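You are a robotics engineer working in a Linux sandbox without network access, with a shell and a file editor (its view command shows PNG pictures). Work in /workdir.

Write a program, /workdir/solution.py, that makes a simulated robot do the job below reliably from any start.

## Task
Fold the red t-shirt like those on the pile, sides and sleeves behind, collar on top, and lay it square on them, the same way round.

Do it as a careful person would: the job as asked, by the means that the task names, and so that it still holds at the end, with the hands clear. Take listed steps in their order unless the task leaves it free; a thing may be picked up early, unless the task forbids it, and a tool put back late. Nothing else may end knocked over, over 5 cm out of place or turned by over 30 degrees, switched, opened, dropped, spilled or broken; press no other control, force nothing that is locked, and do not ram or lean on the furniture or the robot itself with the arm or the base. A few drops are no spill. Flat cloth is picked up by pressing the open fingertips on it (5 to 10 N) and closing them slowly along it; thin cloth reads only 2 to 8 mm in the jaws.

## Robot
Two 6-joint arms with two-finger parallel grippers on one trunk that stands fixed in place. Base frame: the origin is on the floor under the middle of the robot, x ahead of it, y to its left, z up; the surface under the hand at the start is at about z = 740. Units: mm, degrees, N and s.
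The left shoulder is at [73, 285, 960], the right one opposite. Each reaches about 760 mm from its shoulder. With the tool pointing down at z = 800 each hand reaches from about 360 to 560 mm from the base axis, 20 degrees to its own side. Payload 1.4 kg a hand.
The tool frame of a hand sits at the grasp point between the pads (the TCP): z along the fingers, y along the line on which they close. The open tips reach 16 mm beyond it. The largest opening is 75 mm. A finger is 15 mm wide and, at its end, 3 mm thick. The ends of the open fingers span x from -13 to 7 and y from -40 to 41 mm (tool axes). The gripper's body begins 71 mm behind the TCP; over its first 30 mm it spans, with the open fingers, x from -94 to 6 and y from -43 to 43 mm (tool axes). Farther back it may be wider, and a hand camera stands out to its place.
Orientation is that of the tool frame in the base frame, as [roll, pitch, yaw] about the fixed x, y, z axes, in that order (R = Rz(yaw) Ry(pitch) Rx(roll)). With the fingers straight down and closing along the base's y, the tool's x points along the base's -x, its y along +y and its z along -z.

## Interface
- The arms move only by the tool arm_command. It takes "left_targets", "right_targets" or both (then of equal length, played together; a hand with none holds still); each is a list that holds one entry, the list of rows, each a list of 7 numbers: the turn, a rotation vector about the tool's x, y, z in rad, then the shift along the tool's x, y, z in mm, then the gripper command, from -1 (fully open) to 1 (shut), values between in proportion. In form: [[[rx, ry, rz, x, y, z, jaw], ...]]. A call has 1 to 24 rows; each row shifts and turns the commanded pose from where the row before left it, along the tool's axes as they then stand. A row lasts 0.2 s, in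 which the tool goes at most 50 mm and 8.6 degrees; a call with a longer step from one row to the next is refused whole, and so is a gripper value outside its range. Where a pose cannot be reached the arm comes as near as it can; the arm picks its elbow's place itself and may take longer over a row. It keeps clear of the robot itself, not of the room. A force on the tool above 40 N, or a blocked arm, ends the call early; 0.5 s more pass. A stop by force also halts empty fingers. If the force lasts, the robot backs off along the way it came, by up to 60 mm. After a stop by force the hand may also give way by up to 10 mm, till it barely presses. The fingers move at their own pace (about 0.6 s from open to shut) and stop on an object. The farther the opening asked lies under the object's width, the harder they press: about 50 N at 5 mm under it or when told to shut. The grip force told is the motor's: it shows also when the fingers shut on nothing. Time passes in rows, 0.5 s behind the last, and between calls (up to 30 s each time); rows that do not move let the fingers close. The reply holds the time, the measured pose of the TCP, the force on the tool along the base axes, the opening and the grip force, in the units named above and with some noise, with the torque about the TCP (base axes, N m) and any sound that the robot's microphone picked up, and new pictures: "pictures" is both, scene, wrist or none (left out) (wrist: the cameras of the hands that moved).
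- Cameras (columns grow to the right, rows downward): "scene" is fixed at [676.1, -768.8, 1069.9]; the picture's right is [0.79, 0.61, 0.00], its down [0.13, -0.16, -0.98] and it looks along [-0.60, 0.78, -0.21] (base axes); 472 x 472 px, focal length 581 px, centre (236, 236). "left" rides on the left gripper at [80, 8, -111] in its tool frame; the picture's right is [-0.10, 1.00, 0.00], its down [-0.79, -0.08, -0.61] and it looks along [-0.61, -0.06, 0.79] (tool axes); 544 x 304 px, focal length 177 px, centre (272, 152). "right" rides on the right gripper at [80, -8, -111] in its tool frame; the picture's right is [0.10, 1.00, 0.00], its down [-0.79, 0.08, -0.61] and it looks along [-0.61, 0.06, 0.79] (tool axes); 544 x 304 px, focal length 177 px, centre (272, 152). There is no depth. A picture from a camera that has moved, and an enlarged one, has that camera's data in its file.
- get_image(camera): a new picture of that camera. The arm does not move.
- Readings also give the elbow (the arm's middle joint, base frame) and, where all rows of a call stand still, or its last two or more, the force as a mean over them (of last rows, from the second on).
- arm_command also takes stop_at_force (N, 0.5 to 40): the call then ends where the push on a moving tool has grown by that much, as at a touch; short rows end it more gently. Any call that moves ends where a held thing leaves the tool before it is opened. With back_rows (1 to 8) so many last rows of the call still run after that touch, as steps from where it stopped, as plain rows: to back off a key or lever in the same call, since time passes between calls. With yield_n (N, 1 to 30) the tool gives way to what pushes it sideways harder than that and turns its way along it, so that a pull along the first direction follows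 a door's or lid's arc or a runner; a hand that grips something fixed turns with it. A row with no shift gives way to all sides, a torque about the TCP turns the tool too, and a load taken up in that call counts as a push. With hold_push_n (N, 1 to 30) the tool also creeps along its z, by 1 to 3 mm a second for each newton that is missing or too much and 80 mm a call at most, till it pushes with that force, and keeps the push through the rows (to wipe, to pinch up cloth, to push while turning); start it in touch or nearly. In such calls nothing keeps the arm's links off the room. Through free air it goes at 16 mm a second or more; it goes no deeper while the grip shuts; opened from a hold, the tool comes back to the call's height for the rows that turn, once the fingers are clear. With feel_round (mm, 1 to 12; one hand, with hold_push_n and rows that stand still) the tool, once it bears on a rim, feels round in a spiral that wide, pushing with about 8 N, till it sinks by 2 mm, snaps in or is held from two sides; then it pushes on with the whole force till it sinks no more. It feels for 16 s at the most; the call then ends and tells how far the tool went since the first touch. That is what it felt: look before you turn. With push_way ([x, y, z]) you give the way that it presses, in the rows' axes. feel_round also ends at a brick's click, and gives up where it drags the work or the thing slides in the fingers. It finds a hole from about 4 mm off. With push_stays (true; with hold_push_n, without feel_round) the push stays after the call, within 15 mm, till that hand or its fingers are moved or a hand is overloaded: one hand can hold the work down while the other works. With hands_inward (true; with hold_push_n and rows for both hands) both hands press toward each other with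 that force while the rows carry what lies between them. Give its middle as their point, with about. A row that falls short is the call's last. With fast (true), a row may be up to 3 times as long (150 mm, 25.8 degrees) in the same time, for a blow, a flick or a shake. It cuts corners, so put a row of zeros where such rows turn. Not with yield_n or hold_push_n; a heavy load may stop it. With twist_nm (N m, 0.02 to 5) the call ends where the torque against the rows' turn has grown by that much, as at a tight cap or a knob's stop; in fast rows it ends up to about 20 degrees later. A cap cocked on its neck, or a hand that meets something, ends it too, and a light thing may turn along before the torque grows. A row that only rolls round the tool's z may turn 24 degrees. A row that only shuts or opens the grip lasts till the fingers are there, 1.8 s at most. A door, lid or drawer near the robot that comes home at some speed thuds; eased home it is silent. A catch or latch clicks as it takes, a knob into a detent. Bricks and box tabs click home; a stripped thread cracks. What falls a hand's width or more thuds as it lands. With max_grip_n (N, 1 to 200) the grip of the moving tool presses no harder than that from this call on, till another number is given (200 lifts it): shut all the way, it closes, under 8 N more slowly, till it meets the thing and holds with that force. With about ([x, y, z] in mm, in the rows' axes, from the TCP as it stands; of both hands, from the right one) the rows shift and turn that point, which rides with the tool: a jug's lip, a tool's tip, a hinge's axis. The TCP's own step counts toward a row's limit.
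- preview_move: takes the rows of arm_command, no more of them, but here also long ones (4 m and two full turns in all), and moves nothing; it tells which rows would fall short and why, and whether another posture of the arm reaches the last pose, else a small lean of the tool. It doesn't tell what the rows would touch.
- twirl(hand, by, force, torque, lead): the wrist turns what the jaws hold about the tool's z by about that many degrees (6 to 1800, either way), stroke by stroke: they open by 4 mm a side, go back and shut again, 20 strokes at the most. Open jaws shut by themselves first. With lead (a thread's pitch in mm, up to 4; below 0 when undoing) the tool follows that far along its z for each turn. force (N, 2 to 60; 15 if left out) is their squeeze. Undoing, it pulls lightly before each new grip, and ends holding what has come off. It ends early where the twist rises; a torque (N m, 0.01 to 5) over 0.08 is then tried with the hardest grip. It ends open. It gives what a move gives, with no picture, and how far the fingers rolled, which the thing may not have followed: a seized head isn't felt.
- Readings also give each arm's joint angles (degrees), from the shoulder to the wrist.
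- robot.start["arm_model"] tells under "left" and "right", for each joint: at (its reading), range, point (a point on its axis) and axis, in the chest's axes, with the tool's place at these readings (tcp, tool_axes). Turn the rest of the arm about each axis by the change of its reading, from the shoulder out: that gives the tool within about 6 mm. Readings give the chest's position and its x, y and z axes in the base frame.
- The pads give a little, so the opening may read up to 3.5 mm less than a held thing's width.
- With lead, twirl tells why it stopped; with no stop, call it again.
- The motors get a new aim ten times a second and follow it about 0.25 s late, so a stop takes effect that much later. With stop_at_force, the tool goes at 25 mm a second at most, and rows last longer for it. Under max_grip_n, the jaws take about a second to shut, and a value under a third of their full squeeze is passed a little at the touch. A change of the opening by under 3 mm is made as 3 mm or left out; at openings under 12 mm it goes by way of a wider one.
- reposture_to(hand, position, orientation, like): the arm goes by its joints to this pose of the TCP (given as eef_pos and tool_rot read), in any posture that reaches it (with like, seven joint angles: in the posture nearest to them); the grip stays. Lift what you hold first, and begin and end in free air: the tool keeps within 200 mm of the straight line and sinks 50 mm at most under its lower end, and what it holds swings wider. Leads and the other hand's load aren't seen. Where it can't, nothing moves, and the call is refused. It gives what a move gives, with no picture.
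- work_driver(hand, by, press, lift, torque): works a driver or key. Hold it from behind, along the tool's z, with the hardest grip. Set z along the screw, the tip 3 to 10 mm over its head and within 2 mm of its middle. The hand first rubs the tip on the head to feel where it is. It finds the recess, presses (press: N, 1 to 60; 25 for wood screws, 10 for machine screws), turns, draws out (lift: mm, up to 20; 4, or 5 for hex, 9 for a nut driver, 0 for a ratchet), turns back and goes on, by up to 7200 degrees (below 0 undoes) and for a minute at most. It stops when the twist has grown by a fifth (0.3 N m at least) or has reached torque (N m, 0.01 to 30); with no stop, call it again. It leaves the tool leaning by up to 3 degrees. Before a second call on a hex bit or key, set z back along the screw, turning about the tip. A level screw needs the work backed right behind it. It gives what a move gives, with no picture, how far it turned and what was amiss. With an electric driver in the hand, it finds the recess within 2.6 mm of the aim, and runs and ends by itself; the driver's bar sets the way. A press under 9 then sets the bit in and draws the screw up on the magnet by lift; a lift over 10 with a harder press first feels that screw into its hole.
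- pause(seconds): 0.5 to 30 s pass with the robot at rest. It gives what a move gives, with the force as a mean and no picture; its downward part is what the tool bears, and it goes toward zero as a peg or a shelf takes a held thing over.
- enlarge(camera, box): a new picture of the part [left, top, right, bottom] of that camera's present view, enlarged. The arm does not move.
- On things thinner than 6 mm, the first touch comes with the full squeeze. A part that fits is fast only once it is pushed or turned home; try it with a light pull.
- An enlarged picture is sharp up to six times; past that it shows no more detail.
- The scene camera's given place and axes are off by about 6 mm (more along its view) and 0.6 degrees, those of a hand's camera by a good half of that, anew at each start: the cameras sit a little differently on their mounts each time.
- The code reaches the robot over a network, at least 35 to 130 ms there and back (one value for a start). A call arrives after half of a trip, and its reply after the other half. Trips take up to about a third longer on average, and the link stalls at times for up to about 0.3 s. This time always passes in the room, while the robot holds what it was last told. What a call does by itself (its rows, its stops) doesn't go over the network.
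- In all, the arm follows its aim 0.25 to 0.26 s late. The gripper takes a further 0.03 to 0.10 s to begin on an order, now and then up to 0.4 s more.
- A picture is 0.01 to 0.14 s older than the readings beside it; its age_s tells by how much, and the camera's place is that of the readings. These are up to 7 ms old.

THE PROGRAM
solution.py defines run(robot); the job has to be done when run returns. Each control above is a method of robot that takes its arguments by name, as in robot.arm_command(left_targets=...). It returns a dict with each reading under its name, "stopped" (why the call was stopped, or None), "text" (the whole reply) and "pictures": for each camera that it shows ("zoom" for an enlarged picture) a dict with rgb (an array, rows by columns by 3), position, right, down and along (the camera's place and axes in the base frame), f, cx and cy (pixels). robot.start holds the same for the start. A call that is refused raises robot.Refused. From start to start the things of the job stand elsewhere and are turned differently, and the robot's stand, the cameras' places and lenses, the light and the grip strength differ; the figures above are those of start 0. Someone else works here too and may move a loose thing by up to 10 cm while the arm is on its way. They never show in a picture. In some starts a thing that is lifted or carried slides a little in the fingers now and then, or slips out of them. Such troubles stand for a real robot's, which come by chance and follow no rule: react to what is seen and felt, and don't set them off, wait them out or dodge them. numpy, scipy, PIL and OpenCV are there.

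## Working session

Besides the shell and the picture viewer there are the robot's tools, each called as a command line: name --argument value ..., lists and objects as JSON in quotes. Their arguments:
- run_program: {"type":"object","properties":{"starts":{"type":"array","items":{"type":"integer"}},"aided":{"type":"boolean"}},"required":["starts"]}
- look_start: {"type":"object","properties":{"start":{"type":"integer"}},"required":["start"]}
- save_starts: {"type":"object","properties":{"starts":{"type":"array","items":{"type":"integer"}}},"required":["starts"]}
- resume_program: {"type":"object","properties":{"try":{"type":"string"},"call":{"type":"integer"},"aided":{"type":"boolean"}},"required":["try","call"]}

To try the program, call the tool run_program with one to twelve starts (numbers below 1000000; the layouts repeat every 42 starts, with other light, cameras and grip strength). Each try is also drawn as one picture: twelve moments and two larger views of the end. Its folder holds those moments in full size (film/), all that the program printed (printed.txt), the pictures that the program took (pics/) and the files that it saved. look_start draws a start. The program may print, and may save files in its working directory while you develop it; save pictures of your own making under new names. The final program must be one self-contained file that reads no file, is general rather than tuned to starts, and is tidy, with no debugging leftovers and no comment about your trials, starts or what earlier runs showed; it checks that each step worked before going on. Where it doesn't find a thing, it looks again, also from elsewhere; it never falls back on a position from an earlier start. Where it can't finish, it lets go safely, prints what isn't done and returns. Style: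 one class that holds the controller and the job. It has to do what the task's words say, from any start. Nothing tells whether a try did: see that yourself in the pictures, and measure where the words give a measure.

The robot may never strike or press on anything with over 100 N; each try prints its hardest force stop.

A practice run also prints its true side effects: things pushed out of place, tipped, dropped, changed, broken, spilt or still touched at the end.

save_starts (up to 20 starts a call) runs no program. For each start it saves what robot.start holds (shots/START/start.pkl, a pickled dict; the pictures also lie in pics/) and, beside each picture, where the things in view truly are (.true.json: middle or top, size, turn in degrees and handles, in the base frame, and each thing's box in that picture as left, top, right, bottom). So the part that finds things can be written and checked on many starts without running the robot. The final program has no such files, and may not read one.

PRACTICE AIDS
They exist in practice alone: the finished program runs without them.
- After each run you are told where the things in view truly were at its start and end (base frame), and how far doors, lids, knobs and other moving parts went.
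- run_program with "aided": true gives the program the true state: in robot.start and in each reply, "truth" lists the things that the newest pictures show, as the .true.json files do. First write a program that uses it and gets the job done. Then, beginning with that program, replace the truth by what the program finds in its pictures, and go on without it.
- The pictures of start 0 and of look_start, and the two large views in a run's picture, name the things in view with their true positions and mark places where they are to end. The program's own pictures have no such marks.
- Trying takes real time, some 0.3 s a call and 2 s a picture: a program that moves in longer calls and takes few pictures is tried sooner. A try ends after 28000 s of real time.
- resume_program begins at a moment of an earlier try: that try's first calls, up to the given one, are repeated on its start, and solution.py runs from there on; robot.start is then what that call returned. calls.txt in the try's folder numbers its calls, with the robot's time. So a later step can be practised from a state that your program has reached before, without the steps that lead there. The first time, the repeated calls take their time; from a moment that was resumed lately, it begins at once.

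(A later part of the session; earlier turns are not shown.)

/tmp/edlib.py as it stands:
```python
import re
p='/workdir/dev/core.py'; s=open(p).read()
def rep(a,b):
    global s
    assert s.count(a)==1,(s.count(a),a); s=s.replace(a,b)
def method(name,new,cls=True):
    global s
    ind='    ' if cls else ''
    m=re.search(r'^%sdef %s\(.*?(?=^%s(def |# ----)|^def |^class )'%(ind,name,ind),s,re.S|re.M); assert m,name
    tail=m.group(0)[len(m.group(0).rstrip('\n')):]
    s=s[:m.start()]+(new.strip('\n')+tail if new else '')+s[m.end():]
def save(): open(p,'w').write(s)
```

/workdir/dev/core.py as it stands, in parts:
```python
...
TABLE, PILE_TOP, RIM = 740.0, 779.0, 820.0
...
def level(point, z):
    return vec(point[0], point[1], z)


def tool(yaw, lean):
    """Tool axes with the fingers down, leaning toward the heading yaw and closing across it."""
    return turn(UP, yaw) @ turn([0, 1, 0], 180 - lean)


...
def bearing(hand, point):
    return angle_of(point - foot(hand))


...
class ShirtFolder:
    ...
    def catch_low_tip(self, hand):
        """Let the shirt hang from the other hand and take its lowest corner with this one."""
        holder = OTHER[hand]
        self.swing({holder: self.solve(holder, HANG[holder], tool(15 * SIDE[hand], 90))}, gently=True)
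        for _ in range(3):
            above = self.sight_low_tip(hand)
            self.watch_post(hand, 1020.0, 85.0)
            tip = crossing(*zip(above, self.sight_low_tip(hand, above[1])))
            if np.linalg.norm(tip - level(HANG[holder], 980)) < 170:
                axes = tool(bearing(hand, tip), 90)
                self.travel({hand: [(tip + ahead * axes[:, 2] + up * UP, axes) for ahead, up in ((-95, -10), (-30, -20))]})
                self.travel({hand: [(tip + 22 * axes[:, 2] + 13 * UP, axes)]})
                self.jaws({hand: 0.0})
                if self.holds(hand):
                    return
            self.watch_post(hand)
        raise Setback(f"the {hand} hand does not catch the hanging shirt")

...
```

```bash
cd /workdir; for d in runs/025_start22* runs/026_start23*; do echo == $d; cut -c1-230 $d/log.txt | sed -E 's/\[\[[-0-9, ]+\], \[[-0-9, ]+\], \[[-0-9, ]+\], \[[-0-9, ]+\], \[[-0-9, ]+\]\]//' ; done; for d in runs/025_start222 runs/026_start231 runs/026_start232; do echo == $d; grep -E " (tuck|release|hang|change|lay) " $d/trace.txt | cut -d'|' -f1 | cut -c1-170; done
```

```text
== runs/025_start222
0 cal wall 08:51:14
67 cal off [2.3 8.  0. ] [-2.2  1.   0.2] [ 3.3 -0.4 -1.6] [1.  0.9 1. ] [1.  0.9 0.9]
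74 pile [341.9  17.8 779. ] -1 [0, 2, -8] -0.1
86 skid press l [1, 0, 15] slide [-10.  -1. -18.] r 601 t 3.2 0.0 42.1
97 skid press l [-1, 1, 10] slide [-10.  -1. -12.] r 627 t 4.2 0.0 39.2
107 twist T25 [156, 23] [[23, 67, 398], [23, -67, 403]]  [0.0, 0.0]
110 twist T25 [154, 29] [[-143, 62, 193], [-145, -66, 189]]  [0.0, 0.0]
113 upper T25 [155, 25] [[39, 70, 34], [39, -63, 31]]  [0.0, 0.0]
116 twist T47 [135, 48] [[21, 66, 403], [30, -66, 399]]  [0.0, 0.0]
119 twist T47 [132, 47] [[-144, 65, 194], [-147, -67, 193]]  [0.0, 0.0]
122 upper T47 [154, 24] [[39, 67, 31], [42, -68, 35]]  [0.0, 0.0]
126 twist L47 [151, 49] [[24, 67, 399], [26, -65, 396]]  [0.0, 0.0]
130 twist L47 [133, 47] [[-147, 65, 195], [-149, -67, 195]]  [0.0, 0.0]
133 upper L47 [154, 24] [[39, 66, 30], [41, -65, 32]]  [0.0, 0.0]
137 twist T62 [133, 69] [[24, 71, 402], [29, -68, 400]]  [0.0, 0.0]
140 twist T62 [120, 61] [[-147, 67, 191], [-149, -64, 196]]  [0.0, 0.0]
144 upper T62 [154, 25] [[40, 63, 32], [41, -71, 33]]  [0.0, 0.0]
187 hang caught ('l', 0, 218) ('r', 0, 632) span 417
202 hang caught ('l', 0, 795) ('r', 0, 467) span 483
206 lay [[80, -58, 423], [90, -557, 418]]  [0.0, 0.0]
206 lay wall 08:56:27
== runs/025_start224
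0 cal wall 08:51:17
68 cal off [2.1 4.7 0. ] [-1.1  0.7  0.8] [ 0.5  1.7 -1.2] [1.  0.9 0.9] [1.  0.9 0.9]
73 pile [362.2 -41.  779. ] -6 [2, 3, -8] -0.5
85 skid press l [0, -1, 9] slide [ -8.  -2. -14.] r 599 t 3.3 0.0 37.7
94 skid press l [1, -2, 11] slide [ -8.  -0. -15.] r 628 t 4.2 0.0 35.2
104 twist T25 [157, 23] [[24, 69, 400], [24, -65, 400]]  [0.0, 0.0]
107 twist T25 [154, 24] [[-148, 63, 193], [-148, -66, 194]]  [0.0, 0.0]
110 upper T25 [154, 25] [[39, 70, 32], [41, -68, 32]]  [0.0, 0.0]
114 twist T47 [133, 49] [[24, 67, 398], [24, -66, 402]]  [0.0, 0.0]
117 twist T47 [133, 47] [[-145, 69, 195], [-147, -68, 190]]  [0.0, 0.0]
120 upper T47 [154, 24] [[40, 66, 30], [41, -68, 33]]  [0.0, 0.0]
124 twist L47 [147, 50] [[25, 71, 398], [26, -66, 399]]  [0.0, 0.0]
127 twist L47 [133, 47] [[-145, 64, 195], [-145, -68, 195]]  [0.0, 0.0]
130 upper L47 [154, 25] [[39, 67, 29], [39, -66, 30]]  [0.0, 0.0]
134 twist T62 [131, 68] [[25, 70, 400], [26, -68, 401]]  [0.0, 0.0]
137 twist T62 [122, 62] [[-148, 66, 195], [-149, -66, 193]]  [0.0, 0.0]
141 upper T62 [154, 24] [[41, 66, 31], [42, -68, 31]]  [0.0, 0.0]
183 hang caught ('l', 0, 231) ('r', 0, 641) span 417
197 hang caught ('l', 0, 825) ('r', 0, 512) span 484
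201 lay [[57, 8, 422], [115, -488, 417]]  [0.0, 0.0]
201 lay wall 08:56:20
== runs/026_start231
0 cal wall 08:57:13
64 cal off [2.9 4.7 0. ] [0.7 0.4 0.3] [ 2.2 -1.9 -0.8] [0.9 0.9 1. ] [0.9 0.9 1. ]
69 pile [366.7 -65.  779. ] 6 [0, 0, -8] 0.4
80 skid press l [0, 0, 10] slide [ -8.  -3. -17.] r 600 t 3.0 0.0 41.4
87 skid press l [1, -1, 11] slide [ -8.  -4. -18.] r 629 t 3.0 0.0 41.2
97 twist T25 [157, 25] [[26, 67, 398], [24, -66, 400]]  [0.0, 0.0]
100 twist T25 [154, 25] [[-150, 64, 190], [-148, -67, 194]]  [0.0, 0.0]
102 upper T25 [155, 24] [[38, 67, 33], [39, -67, 34]]  [0.0, 0.0]
106 twist T47 [133, 54] [[27, 68, 393], [26, -67, 399]]  [0.0, 0.0]
109 twist T47 [132, 47] [[-146, 65, 193], [-145, -66, 193]]  [0.0, 0.0]
112 upper T47 [155, 24] [[40, 66, 34], [42, -66, 31]]  [0.0, 0.0]
116 twist L47 [133, 62] [[29, 67, 394], [23, -68, 401]]  [0.0, 0.0]
119 twist L47 [133, 46] [[-148, 65, 194], [-147, -68, 193]]  [0.0, 0.0]
122 upper L47 [154, 24] [[41, 69, 34], [42, -66, 30]]  [0.0, 0.0]
126 twist T62 [117, 73] [[24, 65, 397], [24, -67, 401]]  [0.0, 0.0]
129 twist T62 [117, 62] [[-146, 66, 193], [-146, -72, 191]]  [0.0, 0.0]
132 upper T62 [155, 24] [[39, 68, 32], [39, -69, 32]]  [0.0, 0.0]
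  stopped tuck stopped in row 4 (right hand): the force on the tool passed its limit at 40 N (the readings are from after the
149 tuck SHORT stopped in row 4 (right hand): the force on the tool passed its limit at 40 N (the readings are from after the stop) time: 149.3
left_eef_pos: [394.8, 58.4, 799.2]
left_tool_rot: [179.9, 15.8, 96.0]
left_contact_force: [-0.6, -1.0, 0.5]
left_torque: [0.0, -0.02, -0.01]
left_opening: 54.0
left_grip_force: 0.1
left_joint angles: [35.6, 37.1, 0.0, 96.9, 35.4, 78.3, -47.4]
left_elbow: [206.0, 196.0, 1171.2]
right_eef_
Traceback (most recent call last):
  File "/workdir/dev/lab.py", line 73, in run
    try: cls(robot).job()
         ~~~~~~~~~~~~~~^^
  File "solution.py", line 26, in job
    s.rest('right'); s.rest('left'); s.tuck(42); s.tuck(-55); s.rest(*SIDE)
                                     ~~~~~~^^^^
  File "/workdir/dev/lab.py", line 25, in g
    s.tag=t; r=f(*a,**k)
               ~^^^^^^^^
  File "/workdir/dev/core.py", line 1066, in tuck
    self.travel({hand: way[2:] for hand, way in ways.items()}, 18)
    ~~~~~~~~~~~^^^^^^^^^^^^^^^^^^^^^^^^^^^^^^^^^^^^^^^^^^^^^^^^^^^
  File "/workdir/dev/core.py", line 481, in travel
    self.follow(tracks, step, gently)
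    ~~~~~~~~~~~^^^^^^^^^^^^^^^^^^^^^^
  File "/workdir/dev/lab.py", line 66, in follow
    try: super().follow(*a,**k)
         ~~~~~~~~~~~~~~^^^^^^^^
  File "/workdir/dev/core.py", line 460, in follow
    self.send(rows_along(tracks, self.jaw, step, gently))
    ~~~~~~~~~^^^^^^^^^^^^^^^^^^^^^^^^^^^^^^^^^^^^^^^^^^^^
  File "/workdir/dev/core.py", line 455, in send
    raise Setback(reply["stopped"].split(";")[0])
core.Setback: stopped in row 4 (right hand): the force on the tool passed its limit at 40 N (the readings are from after the stop)
== runs/026_start232
0 cal wall 08:57:18
68 cal off [ 0.1 -2.9  0. ] [4.4 1.  2. ] [-2.2  1.3 -1.2] [0.9 0.9 1. ] [1.  0.9 1. ]
73 pile [345.7 -71.  779. ] 5 [-2, 4, -8] 0.2
85 skid press l [-1, 2, 13] slide [ -7.   2. -18.] r 600 t 4.2 0.0 40.1
94 skid press l [1, -1, 10] slide [ -7.  -2. -14.] r 628 t 4.2 0.0 42.1
104 twist T25 [157, 26] [[24, 67, 399], [24, -66, 401]]  [0.0, 0.0]
107 twist T25 [154, 24] [[-147, 66, 191], [-148, -65, 192]]  [0.0, 0.0]
110 upper T25 [155, 24] [[39, 66, 33], [40, -65, 32]]  [0.0, 0.0]
114 twist T47 [133, 54] [[25, 66, 396], [25, -67, 400]]  [0.0, 0.0]
117 twist T47 [133, 47] [[-146, 64, 193], [-149, -67, 194]]  [0.0, 0.0]
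120 upper T47 [155, 24] [[40, 65, 34], [41, -66, 30]]  [0.0, 0.0]
124 twist L47 [134, 63] [[26, 66, 396], [24, -68, 401]]  [0.0, 0.0]
127 twist L47 [133, 46] [[-146, 66, 193], [-146, -66, 194]]  [0.0, 0.0]
130 upper L47 [154, 24] [[39, 65, 33], [38, -68, 29]]  [0.0, 0.0]
134 twist T62 [118, 73] [[25, 66, 398], [25, -71, 399]]  [0.0, 0.0]
137 twist T62 [117, 62] [[-146, 66, 193], [-147, -65, 194]]  [0.0, 0.0]
141 upper T62 [155, 25] [[41, 66, 33], [40, -66, 31]]  [0.0, 0.0]
157 tuck SHORT a hand falls short of its aim time: 157.0
left_eef_pos: [370.6, 75.9, 804.5]
left_tool_rot: [176.9, 18.4, 92.0]
left_contact_force: [-1.4, 1.2, 0.1]
left_torque: [-0.02, 0.03, -0.01]
left_opening: 54.0
left_grip_force: 0.1
left_joint angles: [35.4, 28.3, 0.0, 110.5, 27.4, 77.4, -50.6]
left_elbow: [178.0, 216.0, 1192.1]
right_eef
Traceback (most recent call last):
  File "/workdir/dev/lab.py", line 73, in run
    try: cls(robot).job()
         ~~~~~~~~~~~~~~^^
  File "solution.py", line 26, in job
    s.rest('right'); s.rest('left'); s.tuck(42); s.tuck(-55); s.rest(*SIDE)
                                     ~~~~~~^^^^
  File "/workdir/dev/lab.py", line 25, in g
    s.tag=t; r=f(*a,**k)
               ~^^^^^^^^
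  File "/workdir/dev/core.py", line 1064, in tuck
    self.travel({hand: way[1:2] for hand, way in ways.items()})
    ~~~~~~~~~~~^^^^^^^^^^^^^^^^^^^^^^^^^^^^^^^^^^^^^^^^^^^^^^^^
  File "/workdir/dev/core.py", line 481, in travel
    self.follow(tracks, step, gently)
    ~~~~~~~~~~~^^^^^^^^^^^^^^^^^^^^^^
  File "/workdir/dev/lab.py", line 66, in follow
    try: super().follow(*a,**k)
         ~~~~~~~~~~~~~~^^^^^^^^
  File "/workdir/dev/core.py", line 465, in follow
    raise Setback("a hand falls short of its aim")
core.Setback: a hand falls short of its aim
== runs/025_start222
75 arm release 144.9 183 L [382, 80, 810] [0.1, 0.3, -0.5] 30.0 0.2 R [381, -54, 811] [-0.3, 0.2, 0.1] 30.0 0.2 
76 arm release 147.3 186 L [523, 126, 888] [-0.9, 0.3, -0.8] 30.0 0.0 R [505, -75, 903] [0.9, 0.5, 0.8] 30.0 0.0 
77 arm release 149.7 189 L [523, 126, 888] [0.2, 0.9, -0.2] 30.0 0.1 R [299, -358, 961] [1.2, -0.4, -0.1] 30.0 0.1 
78 arm release 153.7 194 L [299, 373, 963] [0.8, 0.7, 0.0] 30.0 0.1 R [299, -358, 961] [0.5, 0.3, -0.1] 30.0 0.0 
79 arm tuck 157.1 200 L [387, 168, 882] [1.8, -0.6, 0.2] 54.0 0.1 R [387, -129, 881] [0.4, 0.7, -0.6] 54.0 0.1 
80 arm tuck 158.3 202 L [387, 164, 786] [0.2, -0.5, 0.6] 54.0 0.0 R [390, -118, 809] [0.3, -1.7, 11.5] 54.0 0.1 
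81 arm tuck 159.1 205 L [387, 164, 786] [1.0, 0.4, 0.4] 54.0 0.0 R [390, -118, 807] [-0.6, -2.8, 24.4] 54.0 0.0 
82 arm tuck 159.9 208 L [387, 164, 786] [0.3, 0.6, 0.2] 54.0 0.0 R [386, -118, 801] [-1.2, -4.0, 31.9] 54.0 0.1 
83 arm tuck 162.6 244 L [386, 156, 874] [0.1, -0.3, -0.4] 54.0 0.1 R [357, -126, 814] [0.3, 0.3, 0.0] 54.0 0.0 
84 arm tuck 164.2 254 L [386, 155, 881] [0.1, -0.1, -0.3] 54.0 0.1 R [381, -116, 875] [-2.2, -0.2, -0.3] 54.0 0.2 
85 arm tuck 165.4 255 L [293, 165, 882] [1.1, -0.9, 0.3] 54.0 0.1 R [287, -122, 884] [1.2, 0.1, -0.3] 54.0 0.1 
86 arm tuck 166.6 258 L [291, 167, 786] [-0.4, 1.6, 1.5] 54.0 0.1 R [284, -124, 789] [0.1, -0.5, 0.9] 54.0 0.1 
87 arm tuck 167.4 259 L [290, 167, 786] [0.1, -0.4, 0.2] 54.0 0.1 R [282, -123, 782] [-0.7, -0.1, -0.5] 54.0 0.2 
88 arm tuck 168.3 261 L [290, 167, 786] [-0.3, 0.8, -0.4] 54.0 0.2 R [284, -122, 784] [0.1, -0.9, 0.7] 54.0 0.1 
89 arm tuck 170.9 264 L [289, 161, 873] [0.6, -0.8, -1.1] 54.0 0.0 R [285, -114, 877] [0.2, 0.0, -0.4] 54.0 0.1 
90 arm tuck 174.3 267 L [299, 373, 961] [1.2, 0.2, -0.3] 54.0 0.0 R [300, -357, 959] [0.3, 1.3, 1.0] 54.0 0.1 
91 arm tuck 177.3 271 L [361, -62, 1055] [-0.2, -0.4, 0.0] 57.1 0.0 R [300, -357, 959] [0.2, 1.0, 0.3] 54.0 0.1 
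92 arm hang 181.9 277 L [361, -62, 1055] [-0.7, -0.6, -0.6] 57.1 0.0 R [464, -201, 1379] [-0.1, -1.0, -0.9] 54.0 0.0 
93 get hang 181.9 278 L [361, -62, 1055] [-0.7, -0.6, -0.6] 57.1 0.0 R [464, -201, 1379] [-0.1, -1.0, -0.9] 54.0 0.0 
94 arm hang 183.5 279 L [355, -65, 1020] [1.4, -0.3, 0.0] 57.1 0.1 R [464, -201, 1379] [-1.3, -0.2, 0.3] 54.0 0.1 
95 get hang 183.5 280 L [355, -65, 1020] [1.4, -0.3, 0.0] 57.1 0.1 R [464, -201, 1379] [-1.3, -0.2, 0.3] 54.0 0.1 
96 arm hang 185.0 281 L [424, -158, 934] [-0.8, 1.4, 0.0] 57.1 0.0 R [463, -200, 1379] [-0.3, 0.0, -0.8] 54.0 0.0 
97 arm hang 186.0 283 L [453, -201, 963] [0.1, 1.6, 0.4] 57.1 0.1 R [463, -200, 1379] [0.4, 0.7, -0.5] 54.0 0.1 
98 arm hang 187.2 284 L [452, -202, 962] [-0.9, 0.1, -0.5] 0.0 37.8 R [463, -200, 1379] [-0.6, -0.7, -0.4] 54.0 0.1 
99 arm change 191.5 290 L [462, 197, 1418] [-0.4, -0.2, -1.1] 0.0 38.3 R [469, 80, 1064] [-2.1, -1.2, -0.2] 54.0 0.0 
100 arm change 192.3 291 L [461, 196, 1418] [0.3, -0.4, -0.6] 0.0 37.9 R [469, 81, 1065] [0.6, -0.1, 0.4] 57.1 0.0 
101 arm change 193.5 292 L [461, 196, 1418] [-0.6, 0.8, -0.9] 0.0 37.7 R [390, 9, 1075] [1.1, 0.4, 0.3] 57.1 0.0 
102 arm change 195.1 294 L [461, 197, 1418] [0.6, 0.2, -0.8] 0.0 38.0 R [352, 61, 1054] [-0.4, -1.5, -1.1] 57.1 0.1 
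103 arm hang 195.9 296 L [466, 200, 1420] [-0.5, 0.3, -1.8] 0.0 38.1 R [353, 61, 1054] [0.6, -0.7, 0.8] 57.1 0.1 
104 get hang 195.9 297 L [466, 200, 1420] [-0.5, 0.3, -1.8] 0.0 38.1 R [353, 61, 1054] [0.6, -0.7, 0.8] 57.1 0.1 
105 arm hang 197.6 299 L [466, 200, 1420] [-0.6, 1.4, -0.6] 0.0 37.8 R [356, 65, 1020] [-0.4, 0.7, 1.4] 57.1 0.0 
106 get hang 197.6 300 L [466, 200, 1420] [-0.6, 1.4, -0.6] 0.0 37.8 R [356, 65, 1020] [-0.4, 0.7, 1.4] 57.1 0.0 
107 arm hang 199.3 303 L [466, 200, 1420] [-0.7, 0.5, -1.9] 0.0 38.0 R [420, 160, 908] [-0.8, -0.2, 0.8] 57.1 0.0 
108 arm hang 200.5 305 L [466, 200, 1420] [-1.1, 0.4, -0.5] 0.0 38.0 R [455, 202, 938] [-1.0, 0.2, -0.3] 57.1 0.0 
109 arm hang 201.7 306 L [466, 200, 1420] [0.4, -0.2, -1.0] 0.0 37.7 R [455, 203, 937] [-0.9, -0.5, 0.4] 0.0 41.8 
110 arm lay 205.9 313 L [421, -42, 1202] [-0.7, 0.6, 0.0] 0.0 38.2 R [421, -541, 1197] [-0.6, 1.5, -1.7] 0.0 41.5 
== runs/026_start231
74 arm release 133.4 168 L [397, 7, 809] [-0.2, 0.7, 0.1] 30.0 0.1 R [412, -129, 810] [-0.7, 0.7, -0.2] 30.0 0.0 
75 arm release 135.8 171 L [527, 71, 891] [3.6, -0.5, -0.2] 30.0 0.0 R [539, -135, 904] [0.0, 0.1, 0.0] 30.0 0.0 
76 arm release 138.2 174 L [527, 71, 892] [-3.7, 0.1, 0.4] 30.0 0.1 R [307, -360, 956] [0.6, 0.9, 0.5] 30.0 0.0 
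77 arm release 142.0 178 L [301, 364, 957] [1.0, 0.3, 0.0] 30.0 0.1 R [307, -360, 955] [-0.7, 0.0, 0.4] 30.0 0.1 
78 arm tuck 145.2 182 L [394, 90, 880] [-1.7, 0.8, -0.3] 54.0 0.1 R [421, -205, 884] [-1.2, -0.3, -0.1] 54.0 0.1 
79 arm tuck 146.4 192 L [393, 85, 788] [2.0, -0.2, -0.4] 54.0 0.1 R [431, -195, 809] [-0.7, -1.5, 10.9] 54.0 0.0 
80 arm tuck 147.2 204 L [391, 87, 784] [0.0, 1.2, -0.3] 54.0 0.0 R [431, -196, 807] [-0.9, -2.3, 23.1] 54.0 0.4 
81 arm tuck 148.0 207 L [391, 87, 784] [-0.9, 0.7, 0.7] 54.0 0.1 R [429, -196, 803] [-0.7, -2.1, 30.2] 54.0 0.0 
82 arm tuck 149.3 229 L [395, 59, 784] [-0.6, -1.0, 0.5] 54.0 0.1 R [427, -151, 779] [-1.6, 0.6, 0.3] 54.0 0.0 
== runs/026_start232
74 arm release 141.9 199 L [381, -1, 813] [-0.4, 0.0, -0.8] 30.0 0.1 R [391, -134, 809] [0.0, 0.1, -0.1] 30.0 0.0 
75 arm release 144.3 204 L [511, 61, 893] [-3.8, 0.7, -0.2] 30.0 0.0 R [517, -145, 902] [-0.9, -0.7, -0.5] 30.0 0.2 
76 arm release 146.7 207 L [511, 60, 895] [-0.2, -0.4, 0.2] 30.0 0.1 R [300, -376, 965] [1.9, -0.1, 0.8] 30.0 0.0 
77 arm release 150.7 213 L [300, 356, 958] [-0.2, -0.2, -0.1] 30.0 0.1 R [300, -376, 965] [0.2, 0.1, 0.8] 30.0 0.0 
78 arm tuck 153.9 217 L [375, 83, 877] [-0.9, -0.1, 0.2] 54.0 0.1 R [401, -209, 878] [1.5, 0.6, 0.0] 54.0 0.1 
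79 arm tuck 155.1 225 L [377, 79, 788] [-1.1, 0.5, 0.2] 54.0 0.0 R [401, -207, 822] [-1.1, -4.4, 18.3] 54.1 1.0 
80 arm tuck 156.0 238 L [374, 80, 785] [-0.5, 0.2, 0.6] 54.0 0.1 R [411, -171, 809] [0.8, 1.6, 15.6] 53.8 0.0 
81 arm tuck 157.0 268 L [374, 80, 785] [-1.4, 1.2, 0.1] 54.0 0.1 R [411, -243, 762] [1.1, -0.7, 10.5] 54.0 0.1 
```

```bash
cd /workdir; sed -i 's/^STARTS=.*/STARTS=(233,234,263,235,268,236,273,237,238,239,240,274)/' dev/exp25.py; cp dev/exp25.py solution.py; python3 -W ignore tools/f.py 233 234 263 235 268 236 273 237 238 239 240 274 | grep -oE "===== .{0,28}|FAKE.*|Error.*|Not done.*|SHORT.*" | grep -v "{'right table': -1}"
```

```text
===== 233 [347.0, -8.0, 771.0] -2.
FAKE hang {'right pile': -4}
===== t 499
===== 234 [356.0, -27.0, 771.0] -3
FAKE hang {'right pile': -4}
===== t 523
===== 263 [359.0, -45.0, 771.0] 2.
FAKE hang {'right pile': -1}
===== t 537
===== 235 [359.0, -10.0, 771.0] 6.
FAKE hang {'right pile': -4}
===== t 542
===== 268 [359.0, -51.0, 771.0] 5.
===== t 532
===== 236 [361.0, -13.0, 771.0] 3.
FAKE hang {'right pile': -4}
===== t 515
===== 273 [364.0, -70.0, 771.0] 6.
FAKE shake {'left pile': -3, 'right table': -1}
FAKE shake {'left pile': -3, 'right table': -1}
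===== t 540
===== 237 [357.0, -8.0, 771.0] -10
FAKE hang {'right pile': -4}
===== t 502
===== 238 [350.0, -20.0, 771.0] -2
FAKE hang {'right pile': -4}
===== t 535
===== 239 [372.0, -16.0, 771.0] 4.
FAKE hang {'right pile': -4}
===== t 544
===== 240 [362.0, -36.0, 771.0] 7.
FAKE hang {'right pile': -4}
===== t 524
===== 274 [343.0, -64.0, 771.0] 5.
===== t 536
```

```bash
cd /workdir; cat > /tmp/ed.py <<'E'
exec(open('/tmp/edlib.py').read())
rep('''                axes = tool(bearing(hand, tip), 90)
''','''                tip, axes = level(tip, max(tip[2], PILE_TOP + 130)), tool(bearing(hand, tip), 90)
''')
save()
E
python3 /tmp/ed.py; python3 -W ignore tools/f.py 233 | grep -oE "===== .{0,28}|FAKE.*|Error.*|Not done.*|SHORT.*"; cp dev/core.py dev/core25.py
```

```text
===== 233 [347.0, -8.0, 771.0] -2.
FAKE shake {'right table': -1}
FAKE shake {'right table': -1}
===== t 499
```

run_program --starts '[233,234,263,235,268,236,273,237,238,239,240,274]' --aided true

```text
start 233: the program ran to its end; ended at 545 s after 323 calls; force stops 0; side effects: party tee is still touched; picture: runs/027_start233/film.png
truly, at the start (base frame, mm): red t-shirt middle [466.0, -315.0, 776.0], its own corners (two of the hem, then the upper outer ends) [[434.0, -243.0, 745.0], [467.0, -307.0, 745.0], [392.0, -396.0, 745.0], [519.0, -237.0, 745.0]], the middle of its top edge [474.0, -402.0, 749.0], 20% lying open; folded red t-shirt middle [347.0, -7.0, 771.0], turned -92.0 degrees; folded red t-shirt middle [357.0, -6.0, 750.0], turned -95.0 degrees; shirt basket middle [456.0, -316.0, 780.0], turned -159.0 degrees
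truly, at the end (base frame, mm): red t-shirt middle [465.0, 187.0, 1173.0], its own corners (two of the hem, then the upper outer ends) [[416.0, 141.0, 959.0], [509.0, 149.0, 1115.0], [460.0, 194.0, 1397.0], [522.0, 147.0, 975.0]], the middle of its top edge [464.0, 249.0, 1198.0], 11% lying open; folded red t-shirt middle [347.0, -7.0, 771.0], turned -92.0 degrees; folded red t-shirt middle [357.0, -6.0, 750.0], turned -95.0 degrees
truly, parts that move: room light switch turns from -12 (shut) to 12 (open) degrees: 12 at the start, 12 to 12 on the way, 12 at the end

start 234: the program ran to its end; ended at 530 s after 302 calls; force stops 0; side effects: party tee is still touched; picture: runs/027_start234/film.png
truly, at the start (base frame, mm): red t-shirt middle [423.0, -358.0, 776.0], its own corners (two of the hem, then the upper outer ends) [[403.0, -281.0, 745.0], [425.0, -351.0, 745.0], [335.0, -425.0, 745.0], [488.0, -290.0, 745.0]], the middle of its top edge [416.0, -445.0, 749.0], 20% lying open; folded red t-shirt middle [356.0, -27.0, 771.0], turned -93.0 degrees; folded red t-shirt middle [366.0, -26.0, 750.0], turned -95.0 degrees; shirt basket middle [413.0, -357.0, 780.0], turned -169.0 degrees
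truly, at the end (base frame, mm): red t-shirt middle [460.0, -201.0, 1204.0], its own corners (two of the hem, then the upper outer ends) [[431.0, -166.0, 1207.0], [434.0, -132.0, 1217.0], [399.0, -161.0, 1122.0], [505.0, -172.0, 1154.0]], the middle of its top edge [464.0, -264.0, 1132.0], 16% lying open; folded red t-shirt middle [356.0, -27.0, 771.0], turned -93.0 degrees; folded red t-shirt middle [366.0, -26.0, 750.0], turned -95.0 degrees
truly, parts that move: room light switch turns from -12 (shut) to 12 (open) degrees: 12 at the start, 12 to 12 on the way, 12 at the end

start 263: the program ran to its end; ended at 515 s after 317 calls; force stops 0; side effects: party tee is still touched; picture: runs/027_start263/film.png
truly, at the start (base frame, mm): red t-shirt middle [433.0, -331.0, 776.0], its own corners (two of the hem, then the upper outer ends) [[400.0, -259.0, 745.0], [434.0, -323.0, 745.0], [360.0, -413.0, 745.0], [484.0, -252.0, 745.0]], the middle of its top edge [443.0, -418.0, 749.0], 20% lying open; shirt basket middle [423.0, -332.0, 780.0], turned -158.0 degrees; folded red t-shirt middle [359.0, -46.0, 771.0], turned -88.0 degrees; folded red t-shirt middle [369.0, -40.0, 750.0], turned -90.0 degrees
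truly, at the end (base frame, mm): red t-shirt middle [349.0, -393.0, 775.0], its own corners (two of the hem, then the upper outer ends) [[410.0, -430.0, 743.0], [377.0, -312.0, 741.0], [290.0, -434.0, 741.0], [357.0, -449.0, 743.0]], the middle of its top edge [366.0, -411.0, 745.0], 16% lying open; folded red t-shirt middle [359.0, -44.0, 771.0], turned -88.0 degrees; folded red t-shirt middle [369.0, -40.0, 750.0], turned -90.0 degrees; white card box middle [616.0, -303.0, 408.0], turned -180.0 degrees; white card box back wall middle [616.0, -411.0, 408.0], turned to -0.0 degrees (shut 90.0, open 0.0)
truly, parts that move: white card box lid turns from 90 (shut) to 0 (open) degrees: 0 at the start, 0 to 0 on the way, 0 at the end; white card box back wall turns from 90 (shut) to 0 (open) degrees: -0 at the start, -0 to -0 on the way, -0 at the end; room light switch turns from -12 (shut) to 12 (open) degrees: 12 at the start, 12 to 12 on the way, 12 at the end

start 235: the program ran to its end; ended at 520 s after 333 calls; force stops 0; side effects: none; picture: runs/027_start235/film.png
truly, at the start (base frame, mm): red t-shirt middle [429.0, -284.0, 776.0], its own corners (two of the hem, then the upper outer ends) [[410.0, -208.0, 745.0], [431.0, -277.0, 745.0], [342.0, -352.0, 745.0], [494.0, -216.0, 745.0]], the middle of its top edge [422.0, -372.0, 749.0], 20% lying open; folded red t-shirt middle [359.0, -10.0, 771.0], turned -84.0 degrees; folded red t-shirt middle [371.0, -1.0, 750.0], turned -86.0 degrees; shirt basket middle [420.0, -283.0, 780.0], turned -169.0 degrees
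truly, at the end (base frame, mm): red t-shirt middle [439.0, -267.0, 750.0], its own corners (two of the hem, then the upper outer ends) [[554.0, -40.0, 742.0], [377.0, -197.0, 752.0], [478.0, -457.0, 751.0], [235.0, -196.0, 743.0]], the middle of its top edge [370.0, -414.0, 742.0], 55% lying open; folded red t-shirt middle [359.0, -10.0, 771.0], turned -84.0 degrees; folded red t-shirt middle [371.0, -1.0, 750.0], turned -86.0 degrees; shirt basket middle [322.0, -837.0, 780.0], turned 115.0 degrees
truly, parts that move: room light switch turns from -12 (shut) to 12 (open) degrees: 12 at the start, 12 to 12 on the way, 12 at the end

start 268: the program ran to its end; ended at 552 s after 329 calls; force stops 0; side effects: party tee is still touched; picture: runs/027_start268/film.png
truly, at the start (base frame, mm): red t-shirt middle [442.0, -307.0, 776.0], its own corners (two of the hem, then the upper outer ends) [[432.0, -228.0, 745.0], [445.0, -299.0, 745.0], [346.0, -362.0, 745.0], [515.0, -247.0, 745.0]], the middle of its top edge [423.0, -392.0, 749.0], 20% lying open; folded red t-shirt middle [359.0, -51.0, 771.0], turned -84.0 degrees; folded red t-shirt middle [371.0, -43.0, 750.0], turned -87.0 degrees; shirt basket middle [432.0, -304.0, 780.0], turned -176.0 degrees
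truly, at the end (base frame, mm): red t-shirt middle [448.0, -320.0, 747.0], its own corners (two of the hem, then the upper outer ends) [[556.0, -78.0, 750.0], [329.0, -253.0, 755.0], [461.0, -542.0, 759.0], [280.0, -223.0, 743.0]], the middle of its top edge [369.0, -462.0, 742.0], 57% lying open; folded red t-shirt middle [371.0, -43.0, 750.0], turned -87.0 degrees; folded red t-shirt middle [359.0, -50.0, 771.0], turned -85.0 degrees
truly, parts that move: room light switch turns from -12 (shut) to 12 (open) degrees: 12 at the start, 12 to 12 on the way, 12 at the end

start 236: the program ran to its end; ended at 555 s after 331 calls; force stops 0; side effects: party tee is still touched; picture: runs/027_start236/film.png
truly, at the start (base frame, mm): red t-shirt middle [434.0, -308.0, 776.0], its own corners (two of the hem, then the upper outer ends) [[451.0, -231.0, 745.0], [440.0, -303.0, 745.0], [326.0, -329.0, 745.0], [523.0, -276.0, 745.0]], the middle of its top edge [389.0, -383.0, 749.0], 21% lying open; folded red t-shirt middle [361.0, -13.0, 771.0], turned -87.0 degrees; folded red t-shirt middle [372.0, -7.0, 750.0], turned -89.0 degrees; shirt basket middle [426.0, -303.0, 780.0], turned 164.0 degrees
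truly, at the end (base frame, mm): red t-shirt middle [470.0, -199.0, 1127.0], its own corners (two of the hem, then the upper outer ends) [[441.0, -203.0, 1370.0], [424.0, -168.0, 1157.0], [475.0, -187.0, 938.0], [523.0, -177.0, 1060.0]], the middle of its top edge [521.0, -257.0, 988.0], 11% lying open; folded red t-shirt middle [361.0, -13.0, 771.0], turned -87.0 degrees; folded red t-shirt middle [372.0, -7.0, 750.0], turned -89.0 degrees
truly, parts that move: room light switch turns from -12 (shut) to 12 (open) degrees: 12 at the start, 12 to 12 on the way, 12 at the end

start 273: the program ran to its end; ended at 574 s after 358 calls; force stops 0; side effects: party tee is still touched; picture: runs/027_start273/film.png
truly, at the start (base frame, mm): red t-shirt middle [408.0, -347.0, 776.0], its own corners (two of the hem, then the upper outer ends) [[413.0, -268.0, 745.0], [412.0, -341.0, 745.0], [304.0, -383.0, 745.0], [491.0, -303.0, 745.0]], the middle of its top edge [373.0, -428.0, 749.0], 21% lying open; folded red t-shirt middle [364.0, -70.0, 771.0], turned -84.0 degrees; shirt basket middle [399.0, -343.0, 780.0], turned 173.0 degrees; folded red t-shirt middle [376.0, -61.0, 750.0], turned -86.0 degrees
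truly, at the end (base frame, mm): red t-shirt middle [481.0, -238.0, 1082.0], its own corners (two of the hem, then the upper outer ends) [[482.0, -260.0, 1326.0], [498.0, -265.0, 1073.0], [443.0, -292.0, 881.0], [448.0, -291.0, 1030.0]], the middle of its top edge [452.0, -186.0, 944.0], 11% lying open; folded red t-shirt middle [364.0, -69.0, 771.0], turned -83.0 degrees; folded red t-shirt middle [376.0, -60.0, 750.0], turned -86.0 degrees
truly, parts that move: room light switch turns from -12 (shut) to 12 (open) degrees: 12 at the start, 12 to 12 on the way, 12 at the end

start 237: the program ran to its end; ended at 510 s after 300 calls; force stops 0; side effects: party tee is still touched; picture: runs/027_start237/film.png
truly, at the start (base frame, mm): red t-shirt middle [459.0, -307.0, 776.0], its own corners (two of the hem, then the upper outer ends) [[445.0, -229.0, 745.0], [462.0, -300.0, 745.0], [367.0, -368.0, 745.0], [529.0, -243.0, 745.0]], the middle of its top edge [446.0, -394.0, 749.0], 21% lying open; shirt basket middle [449.0, -305.0, 780.0], turned -173.0 degrees; folded red t-shirt middle [357.0, -8.0, 771.0], turned -100.0 degrees; folded red t-shirt middle [366.0, -11.0, 750.0], turned -102.0 degrees
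truly, at the end (base frame, mm): red t-shirt middle [404.0, -298.0, 1138.0], its own corners (two of the hem, then the upper outer ends) [[480.0, -463.0, 1067.0], [412.0, -223.0, 947.0], [424.0, -82.0, 1205.0], [403.0, -485.0, 1183.0]], the middle of its top edge [393.0, -281.0, 1064.0], 21% lying open; folded red t-shirt middle [357.0, -8.0, 771.0], turned -100.0 degrees
truly, parts that move: room light switch turns from -12 (shut) to 12 (open) degrees: 12 at the start, 12 to 12 on the way, 12 at the end

start 238: the program ran to its end; ended at 544 s after 313 calls; force stops 0; side effects: party pile is still touched; party tee is still touched; picture: runs/027_start238/film.png
truly, at the start (base frame, mm): red t-shirt middle [435.0, -355.0, 776.0], its own corners (two of the hem, then the upper outer ends) [[423.0, -276.0, 745.0], [438.0, -347.0, 745.0], [341.0, -412.0, 745.0], [507.0, -293.0, 745.0]], the middle of its top edge [418.0, -441.0, 749.0], 21% lying open; folded red t-shirt middle [350.0, -21.0, 771.0], turned -92.0 degrees; folded red t-shirt middle [360.0, -19.0, 750.0], turned -94.0 degrees; shirt basket middle [425.0, -352.0, 780.0], turned -175.0 degrees
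truly, at the end (base frame, mm): red t-shirt middle [421.0, -295.0, 747.0], its own corners (two of the hem, then the upper outer ends) [[552.0, -60.0, 742.0], [321.0, -242.0, 753.0], [444.0, -487.0, 740.0], [254.0, -168.0, 744.0]], the middle of its top edge [316.0, -413.0, 744.0], 55% lying open; folded red t-shirt middle [350.0, -20.0, 766.0], turned -92.0 degrees; folded red t-shirt middle [360.0, -19.0, 750.0], turned -95.0 degrees; shirt basket middle [335.0, -840.0, 780.0], turned 116.0 degrees
truly, parts that move: room light switch turns from -12 (shut) to 12 (open) degrees: 12 at the start, 12 to 12 on the way, 12 at the end

start 239: the program ran to its end; ended at 524 s after 303 calls; force stops 0; side effects: party tee is still touched; picture: runs/027_start239/film.png
truly, at the start (base frame, mm): red t-shirt middle [398.0, -322.0, 776.0], its own corners (two of the hem, then the upper outer ends) [[391.0, -243.0, 745.0], [401.0, -315.0, 745.0], [301.0, -375.0, 745.0], [473.0, -265.0, 745.0]], the middle of its top edge [377.0, -407.0, 749.0], 21% lying open; shirt basket middle [388.0, -319.0, 780.0], turned -178.0 degrees; folded red t-shirt middle [372.0, -17.0, 771.0], turned -86.0 degrees; folded red t-shirt middle [385.0, -10.0, 750.0], turned -89.0 degrees
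truly, at the end (base frame, mm): red t-shirt middle [475.0, -200.0, 1133.0], its own corners (two of the hem, then the upper outer ends) [[465.0, -186.0, 1369.0], [516.0, -132.0, 1167.0], [456.0, -201.0, 954.0], [522.0, -174.0, 1078.0]], the middle of its top edge [515.0, -215.0, 1004.0], 10% lying open; folded red t-shirt middle [372.0, -17.0, 771.0], turned -86.0 degrees; folded red t-shirt middle [385.0, -10.0, 750.0], turned -89.0 degrees
truly, parts that move: room light switch turns from -12 (shut) to 12 (open) degrees: 12 at the start, 12 to 12 on the way, 12 at the end

start 240: the program ran to its end; ended at 565 s after 335 calls; force stops 0; side effects: party tee is still touched; picture: runs/027_start240/film.png
truly, at the start (base frame, mm): red t-shirt middle [444.0, -332.0, 776.0], its own corners (two of the hem, then the upper outer ends) [[413.0, -259.0, 745.0], [445.0, -324.0, 745.0], [367.0, -411.0, 745.0], [498.0, -255.0, 745.0]], the middle of its top edge [449.0, -419.0, 749.0], 20% lying open; folded red t-shirt middle [362.0, -36.0, 771.0], turned -83.0 degrees; folded red t-shirt middle [373.0, -27.0, 750.0], turned -86.0 degrees; shirt basket middle [434.0, -332.0, 780.0], turned -161.0 degrees
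truly, at the end (base frame, mm): red t-shirt middle [437.0, -338.0, 749.0], its own corners (two of the hem, then the upper outer ends) [[451.0, -591.0, 778.0], [397.0, -387.0, 742.0], [550.0, -97.0, 761.0], [215.0, -426.0, 747.0]], the middle of its top edge [332.0, -194.0, 742.0], 73% lying open; folded red t-shirt middle [373.0, -27.0, 750.0], turned -86.0 degrees; folded red t-shirt middle [362.0, -36.0, 771.0], turned -83.0 degrees; shirt basket middle [325.0, -846.0, 780.0], turned 116.0 degrees
truly, parts that move: room light switch turns from -12 (shut) to 12 (open) degrees: 12 at the start, 12 to 12 on the way, 12 at the end

start 274: the program ran to its end; ended at 498 s after 306 calls; force stops 0; side effects: party tee is still touched; picture: runs/027_start274/film.png
truly, at the start (base frame, mm): red t-shirt middle [415.0, -337.0, 776.0], its own corners (two of the hem, then the upper outer ends) [[428.0, -259.0, 745.0], [420.0, -331.0, 745.0], [308.0, -364.0, 745.0], [502.0, -300.0, 745.0]], the middle of its top edge [374.0, -414.0, 749.0], 21% lying open; folded red t-shirt middle [343.0, -64.0, 771.0], turned -85.0 degrees; folded red t-shirt middle [355.0, -57.0, 750.0], turned -88.0 degrees; shirt basket middle [407.0, -332.0, 780.0], turned 167.0 degrees
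truly, at the end (base frame, mm): red t-shirt middle [472.0, -198.0, 1119.0], its own corners (two of the hem, then the upper outer ends) [[421.0, -252.0, 1153.0], [469.0, -211.0, 1387.0], [474.0, -256.0, 1050.0], [534.0, -140.0, 925.0]], the middle of its top edge [475.0, -207.0, 956.0], 10% lying open; folded red t-shirt middle [343.0, -65.0, 771.0], turned -85.0 degrees; folded red t-shirt middle [355.0, -57.0, 750.0], turned -87.0 degrees
```

```bash
cd /workdir; python3 -W ignore tools/ch.py 6 0.85 runs/027_start*/*_end.pkl; for d in runs/027_start*; do echo "== ${d: -3} $(grep PLAN $d/log.txt | cut -d' ' -f4-)"; grep -E "HANG|LAND" $d/log.txt | sed -E 's/^[0-9]+ lower //; s/\[\[[-0-9, ]+\], \[[-0-9, ]+\]\] //; s/, \[[-0-9, ]+\]\] / /' | cut -c1-130; grep outline $d/log.txt | cut -d' ' -f3- | tr '\n' ';'; echo; done
```

```text
== 233 87.0 T47
HANG T25 [157, 23] [[86, 76, 48], [82, -34, 38], [56, 30, 365], [69, -13, 364] [6.7, 4.3]
HANG L47 [149, 49] [[83, 54, 49], [67, -2, 40], [44, 29, 366], [53, -17, 367] [6.7, 4.3]
HANG T62 [135, 69] [[100, 73, 50], [96, -42, 45], [60, 29, 367], [68, -18, 368] [6.7, 4.3]
HANG T47 [135, 50] [[96, 71, 50], [87, -40, 44], [56, 28, 366], [64, -18, 366] [6.7, 4.3]
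LAND [[66, 71, 10], [67, -35, 12], [-118, 30, 142], [-104, -14, 136] [6.4, 4.1]
outline [-110.  -92.] [132.  93.] mark [-20.   7.];outline [-110.  -92.] [132.  93.] mark [-21.   7.];
== 234 90.0 T47
HANG T25 [157, 23] [[91, 17, 67], [80, -66, 42], [34, 10, 351], [57, 36, 391] [4.6, 5.0]
HANG L47 [146, 51] [[75, -1, 68], [93, -33, 43], [18, 17, 349], [52, 37, 381] [4.6, 5.0]
HANG T62 [130, 69] [[101, 20, 70], [103, -62, 52], [41, 14, 350], [59, 36, 387] [4.5, 5.0]
HANG T47 [128, 51] [[94, 18, 72], [92, -61, 49], [37, 14, 351], [56, 35, 390] [4.5, 5.0]
LAND [[45, 6, 17], [54, -73, 21], [-134, 16, 134], [-109, 40, 169] [4.3, 4.8]
outline [-111.  -96.] [128. 118.] mark [ 9. 20.];outline [-111.  -96.] [128. 118.] mark [ 8. 19.];
== 235 87.0 T47
HANG T25 [157, 24] [[92, 63, 38], [78, -35, 29], [85, -18, 316], [80, 30, 340] [3.9, 5.5]
HANG L47 [139, 58] [[83, 54, 40], [73, -6, 31], [82, 0, 325], [71, 31, 345] [3.9, 5.5]
HANG T62 [122, 73] [[96, 63, 46], [93, -42, 37], [92, -8, 333], [81, 32, 353] [3.9, 3.9]
HANG T47 [131, 53] [[93, 63, 42], [86, -43, 35], [87, -16, 323], [79, 32, 346] [3.9, 3.8]
LAND [[69, 58, 7], [60, -41, 13], [-92, -25, 97], [-96, 17, 129] [3.8, 3.8]
outline [-119.  -95.] [112.  87.] mark [-44.   8.];outline [-120.  -96.] [111.  86.] mark [-44.   7.];
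== 236 93.0 T47
HANG T25 [157, 24] [[101, 78, 50], [76, -4, 43], [51, 40, 372], [70, -12, 378] [7.0, 4.4]
HANG L47 [141, 54] [[100, 41, 54], [58, 22, 50], [42, 39, 378], [57, -12, 396] [4.8, 4.4]
HANG T62 [125, 72] [[115, 55, 61], [81, -2, 52], [52, 38, 383], [63, -14, 400] [4.8, 4.4]
HANG T47 [130, 53] [[112, 60, 62], [76, -3, 52], [51, 39, 383], [65, -13, 399] [4.8, 4.2]
LAND [[56, 104, 7], [54, -24, 15], [-116, 37, 163], [-101, -17, 169] [4.4, 4.0]
outline [-110.  -90.] [137. 114.] mark [-1.  7.];outline [-112.  -91.] [137. 110.] mark [-1.  5.];
== 237 90.0 L47
HANG T25 [156, 23] [[108, 85, 55], [96, -5, 59], [82, -3, 375], [59, 74, 378] [4.3, 4.1]
HANG T47 [137, 45] [[117, 81, 59], [94, 8, 60], [80, -3, 388], [65, 72, 382] [4.3, 4.1]
HANG T62 [134, 67] [[116, 85, 66], [93, 13, 67], [72, -18, 394], [65, 72, 388] [4.3, 4.1]
HANG L47 [149, 49] [[116, 68, 51], [63, 32, 57], [66, -24, 378], [66, 68, 373] [4.3, 4.1]
LAND [[73, 105, 5], [53, 23, 23], [-107, -28, 146], [-90, 54, 156] [4.1, 3.8]
outline [-113.  -96.] [130. 106.] mark [ 5. -0.];outline [-112.  -95.] [132. 107.] mark [7. 0.];
== 238 93.0 L47
HANG T25 [158, 23] [[74, 27, 41], [79, -43, 40], [69, 33, 365], [70, 101, 351] [5.2, 5.2]
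HANG T47 [132, 48] [[83, 30, 45], [88, -39, 45], [70, 31, 372], [83, 95, 357] [5.2, 5.2]
HANG T62 [130, 69] [[83, 30, 48], [96, -38, 51], [68, 31, 378], [81, 93, 359] [5.2, 5.2]
HANG L47 [145, 54] [[63, 12, 44], [67, -14, 44], [59, 30, 374], [77, 87, 350] [5.2, 5.2]
LAND [[61, 25, 17], [60, -32, 15], [-104, 23, 145], [-84, 79, 124] [5.0, 5.0]
outline [-109.  -96.] [130.  99.] mark [-11.   5.];outline [-109.  -96.] [130. 100.] mark [-11.   6.];
== 239 87.0 T62
HANG T25 [158, 24] [[68, 30, 44], [91, -55, 42], [83, 14, 353], [58, 72, 357] [4.6, 4.9]
HANG T47 [131, 51] [[78, 32, 46], [100, -56, 45], [84, 12, 359], [65, 71, 361] [4.6, 4.9]
HANG L47 [137, 57] [[66, 13, 47], [91, -26, 47], [70, 7, 359], [58, 65, 359] [4.6, 4.9]
HANG T62 [121, 72] [[82, 32, 48], [107, -60, 50], [84, 7, 365], [68, 69, 364] [4.6, 4.9]
LAND [[65, 35, 20], [58, -79, 13], [-89, 5, 148], [-102, 64, 152] [4.3, 4.6]
outline [-104. -104.] [144. 104.] mark [4. 6.];outline [-105. -107.] [143. 102.] mark [4. 6.];
== 240 90.0 T62
HANG T25 [158, 25] [[68, 52, 42], [80, -52, 34], [62, 25, 334], [69, -2, 348] [5.1, 4.1]
HANG T47 [134, 53] [[75, 46, 49], [87, -48, 37], [64, 27, 341], [71, -1, 357] [5.1, 4.1]
HANG L47 [137, 62] [[64, 28, 47], [80, -32, 38], [50, 21, 341], [51, -8, 354] [5.1, 4.1]
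HANG T62 [124, 74] [[77, 43, 48], [97, -51, 43], [71, 25, 340], [73, -7, 359] [4.9, 4.1]
LAND [[60, 45, 17], [69, -49, 31], [-105, 26, 126], [-101, -9, 136] [4.9, 4.1]
outline [-118. -102.] [121.  95.] mark [-30.  -3.];outline [-118. -102.] [120.  95.] mark [-30.  -4.];
== 263 93.0 T47
HANG T25 [157, 24] [[90, 3, 48], [96, -75, 40], [80, 4, 350], [50, 64, 362] [6.8, 3.9]
HANG L47 [137, 57] [[69, -9, 46], [104, -39, 43], [59, 15, 351], [48, 59, 361] [4.6, 3.8]
HANG T62 [123, 73] [[91, 0, 51], [114, -67, 56], [74, 13, 362], [59, 60, 367] [4.6, 3.8]
HANG T47 [131, 54] [[86, 5, 49], [107, -70, 48], [78, 10, 358], [57, 61, 366] [4.6, 3.8]
LAND [[57, 11, 19], [48, -111, -37], [-96, 9, 139], [-112, 62, 153] [4.3, 3.7]
outline [-111. -105.] [114. 100.] mark [-9.  4.];outline [-112. -104.] [114. 100.] mark [-9.  6.];
== 268 90.0 T47
HANG T25 [158, 25] [[74, -25, 38], [87, -60, 48], [68, 23, 364], [55, 88, 345] [2.9, 4.5]
HANG L47 [133, 59] [[61, -35, 40], [85, -23, 51], [53, 28, 369], [59, 84, 351] [2.9, 4.5]
HANG T62 [115, 73] [[80, -30, 43], [107, -58, 61], [64, 25, 378], [64, 87, 359] [2.9, 4.5]
HANG T47 [131, 55] [[71, -27, 43], [98, -58, 57], [66, 26, 375], [59, 90, 357] [2.9, 4.5]
LAND [[57, -12, 20], [68, -74, 11], [-104, 18, 151], [-99, 76, 127] [2.9, 4.5]
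outline [-121. -116.] [120.  89.] mark [-25. -23.];outline [-120. -112.] [119.  90.] mark [-24. -20.];
== 273 87.0 L47
HANG T25 [158, 26] [[83, 20, 61], [79, -58, 39], [71, 28, 352], [73, 75, 364] [4.3, 4.9]
HANG T47 [134, 54] [[86, 23, 59], [93, -59, 45], [71, 35, 358], [78, 76, 372] [4.3, 4.9]
HANG T62 [116, 73] [[94, 23, 59], [98, -68, 50], [71, 33, 361], [77, 66, 376] [4.1, 4.9]
HANG L47 [132, 63] [[73, 9, 60], [86, -38, 45], [63, 29, 360], [76, 61, 369] [4.1, 4.9]
LAND [[40, 17, 20], [49, -51, 13], [-91, 8, 128], [-85, 55, 138] [4.1, 4.9]
outline [-126. -100.] [124.  84.] mark [-20.  -7.];outline [-124.  -99.] [125.  88.] mark [-19.  -4.];
== 274 93.0 T62
```

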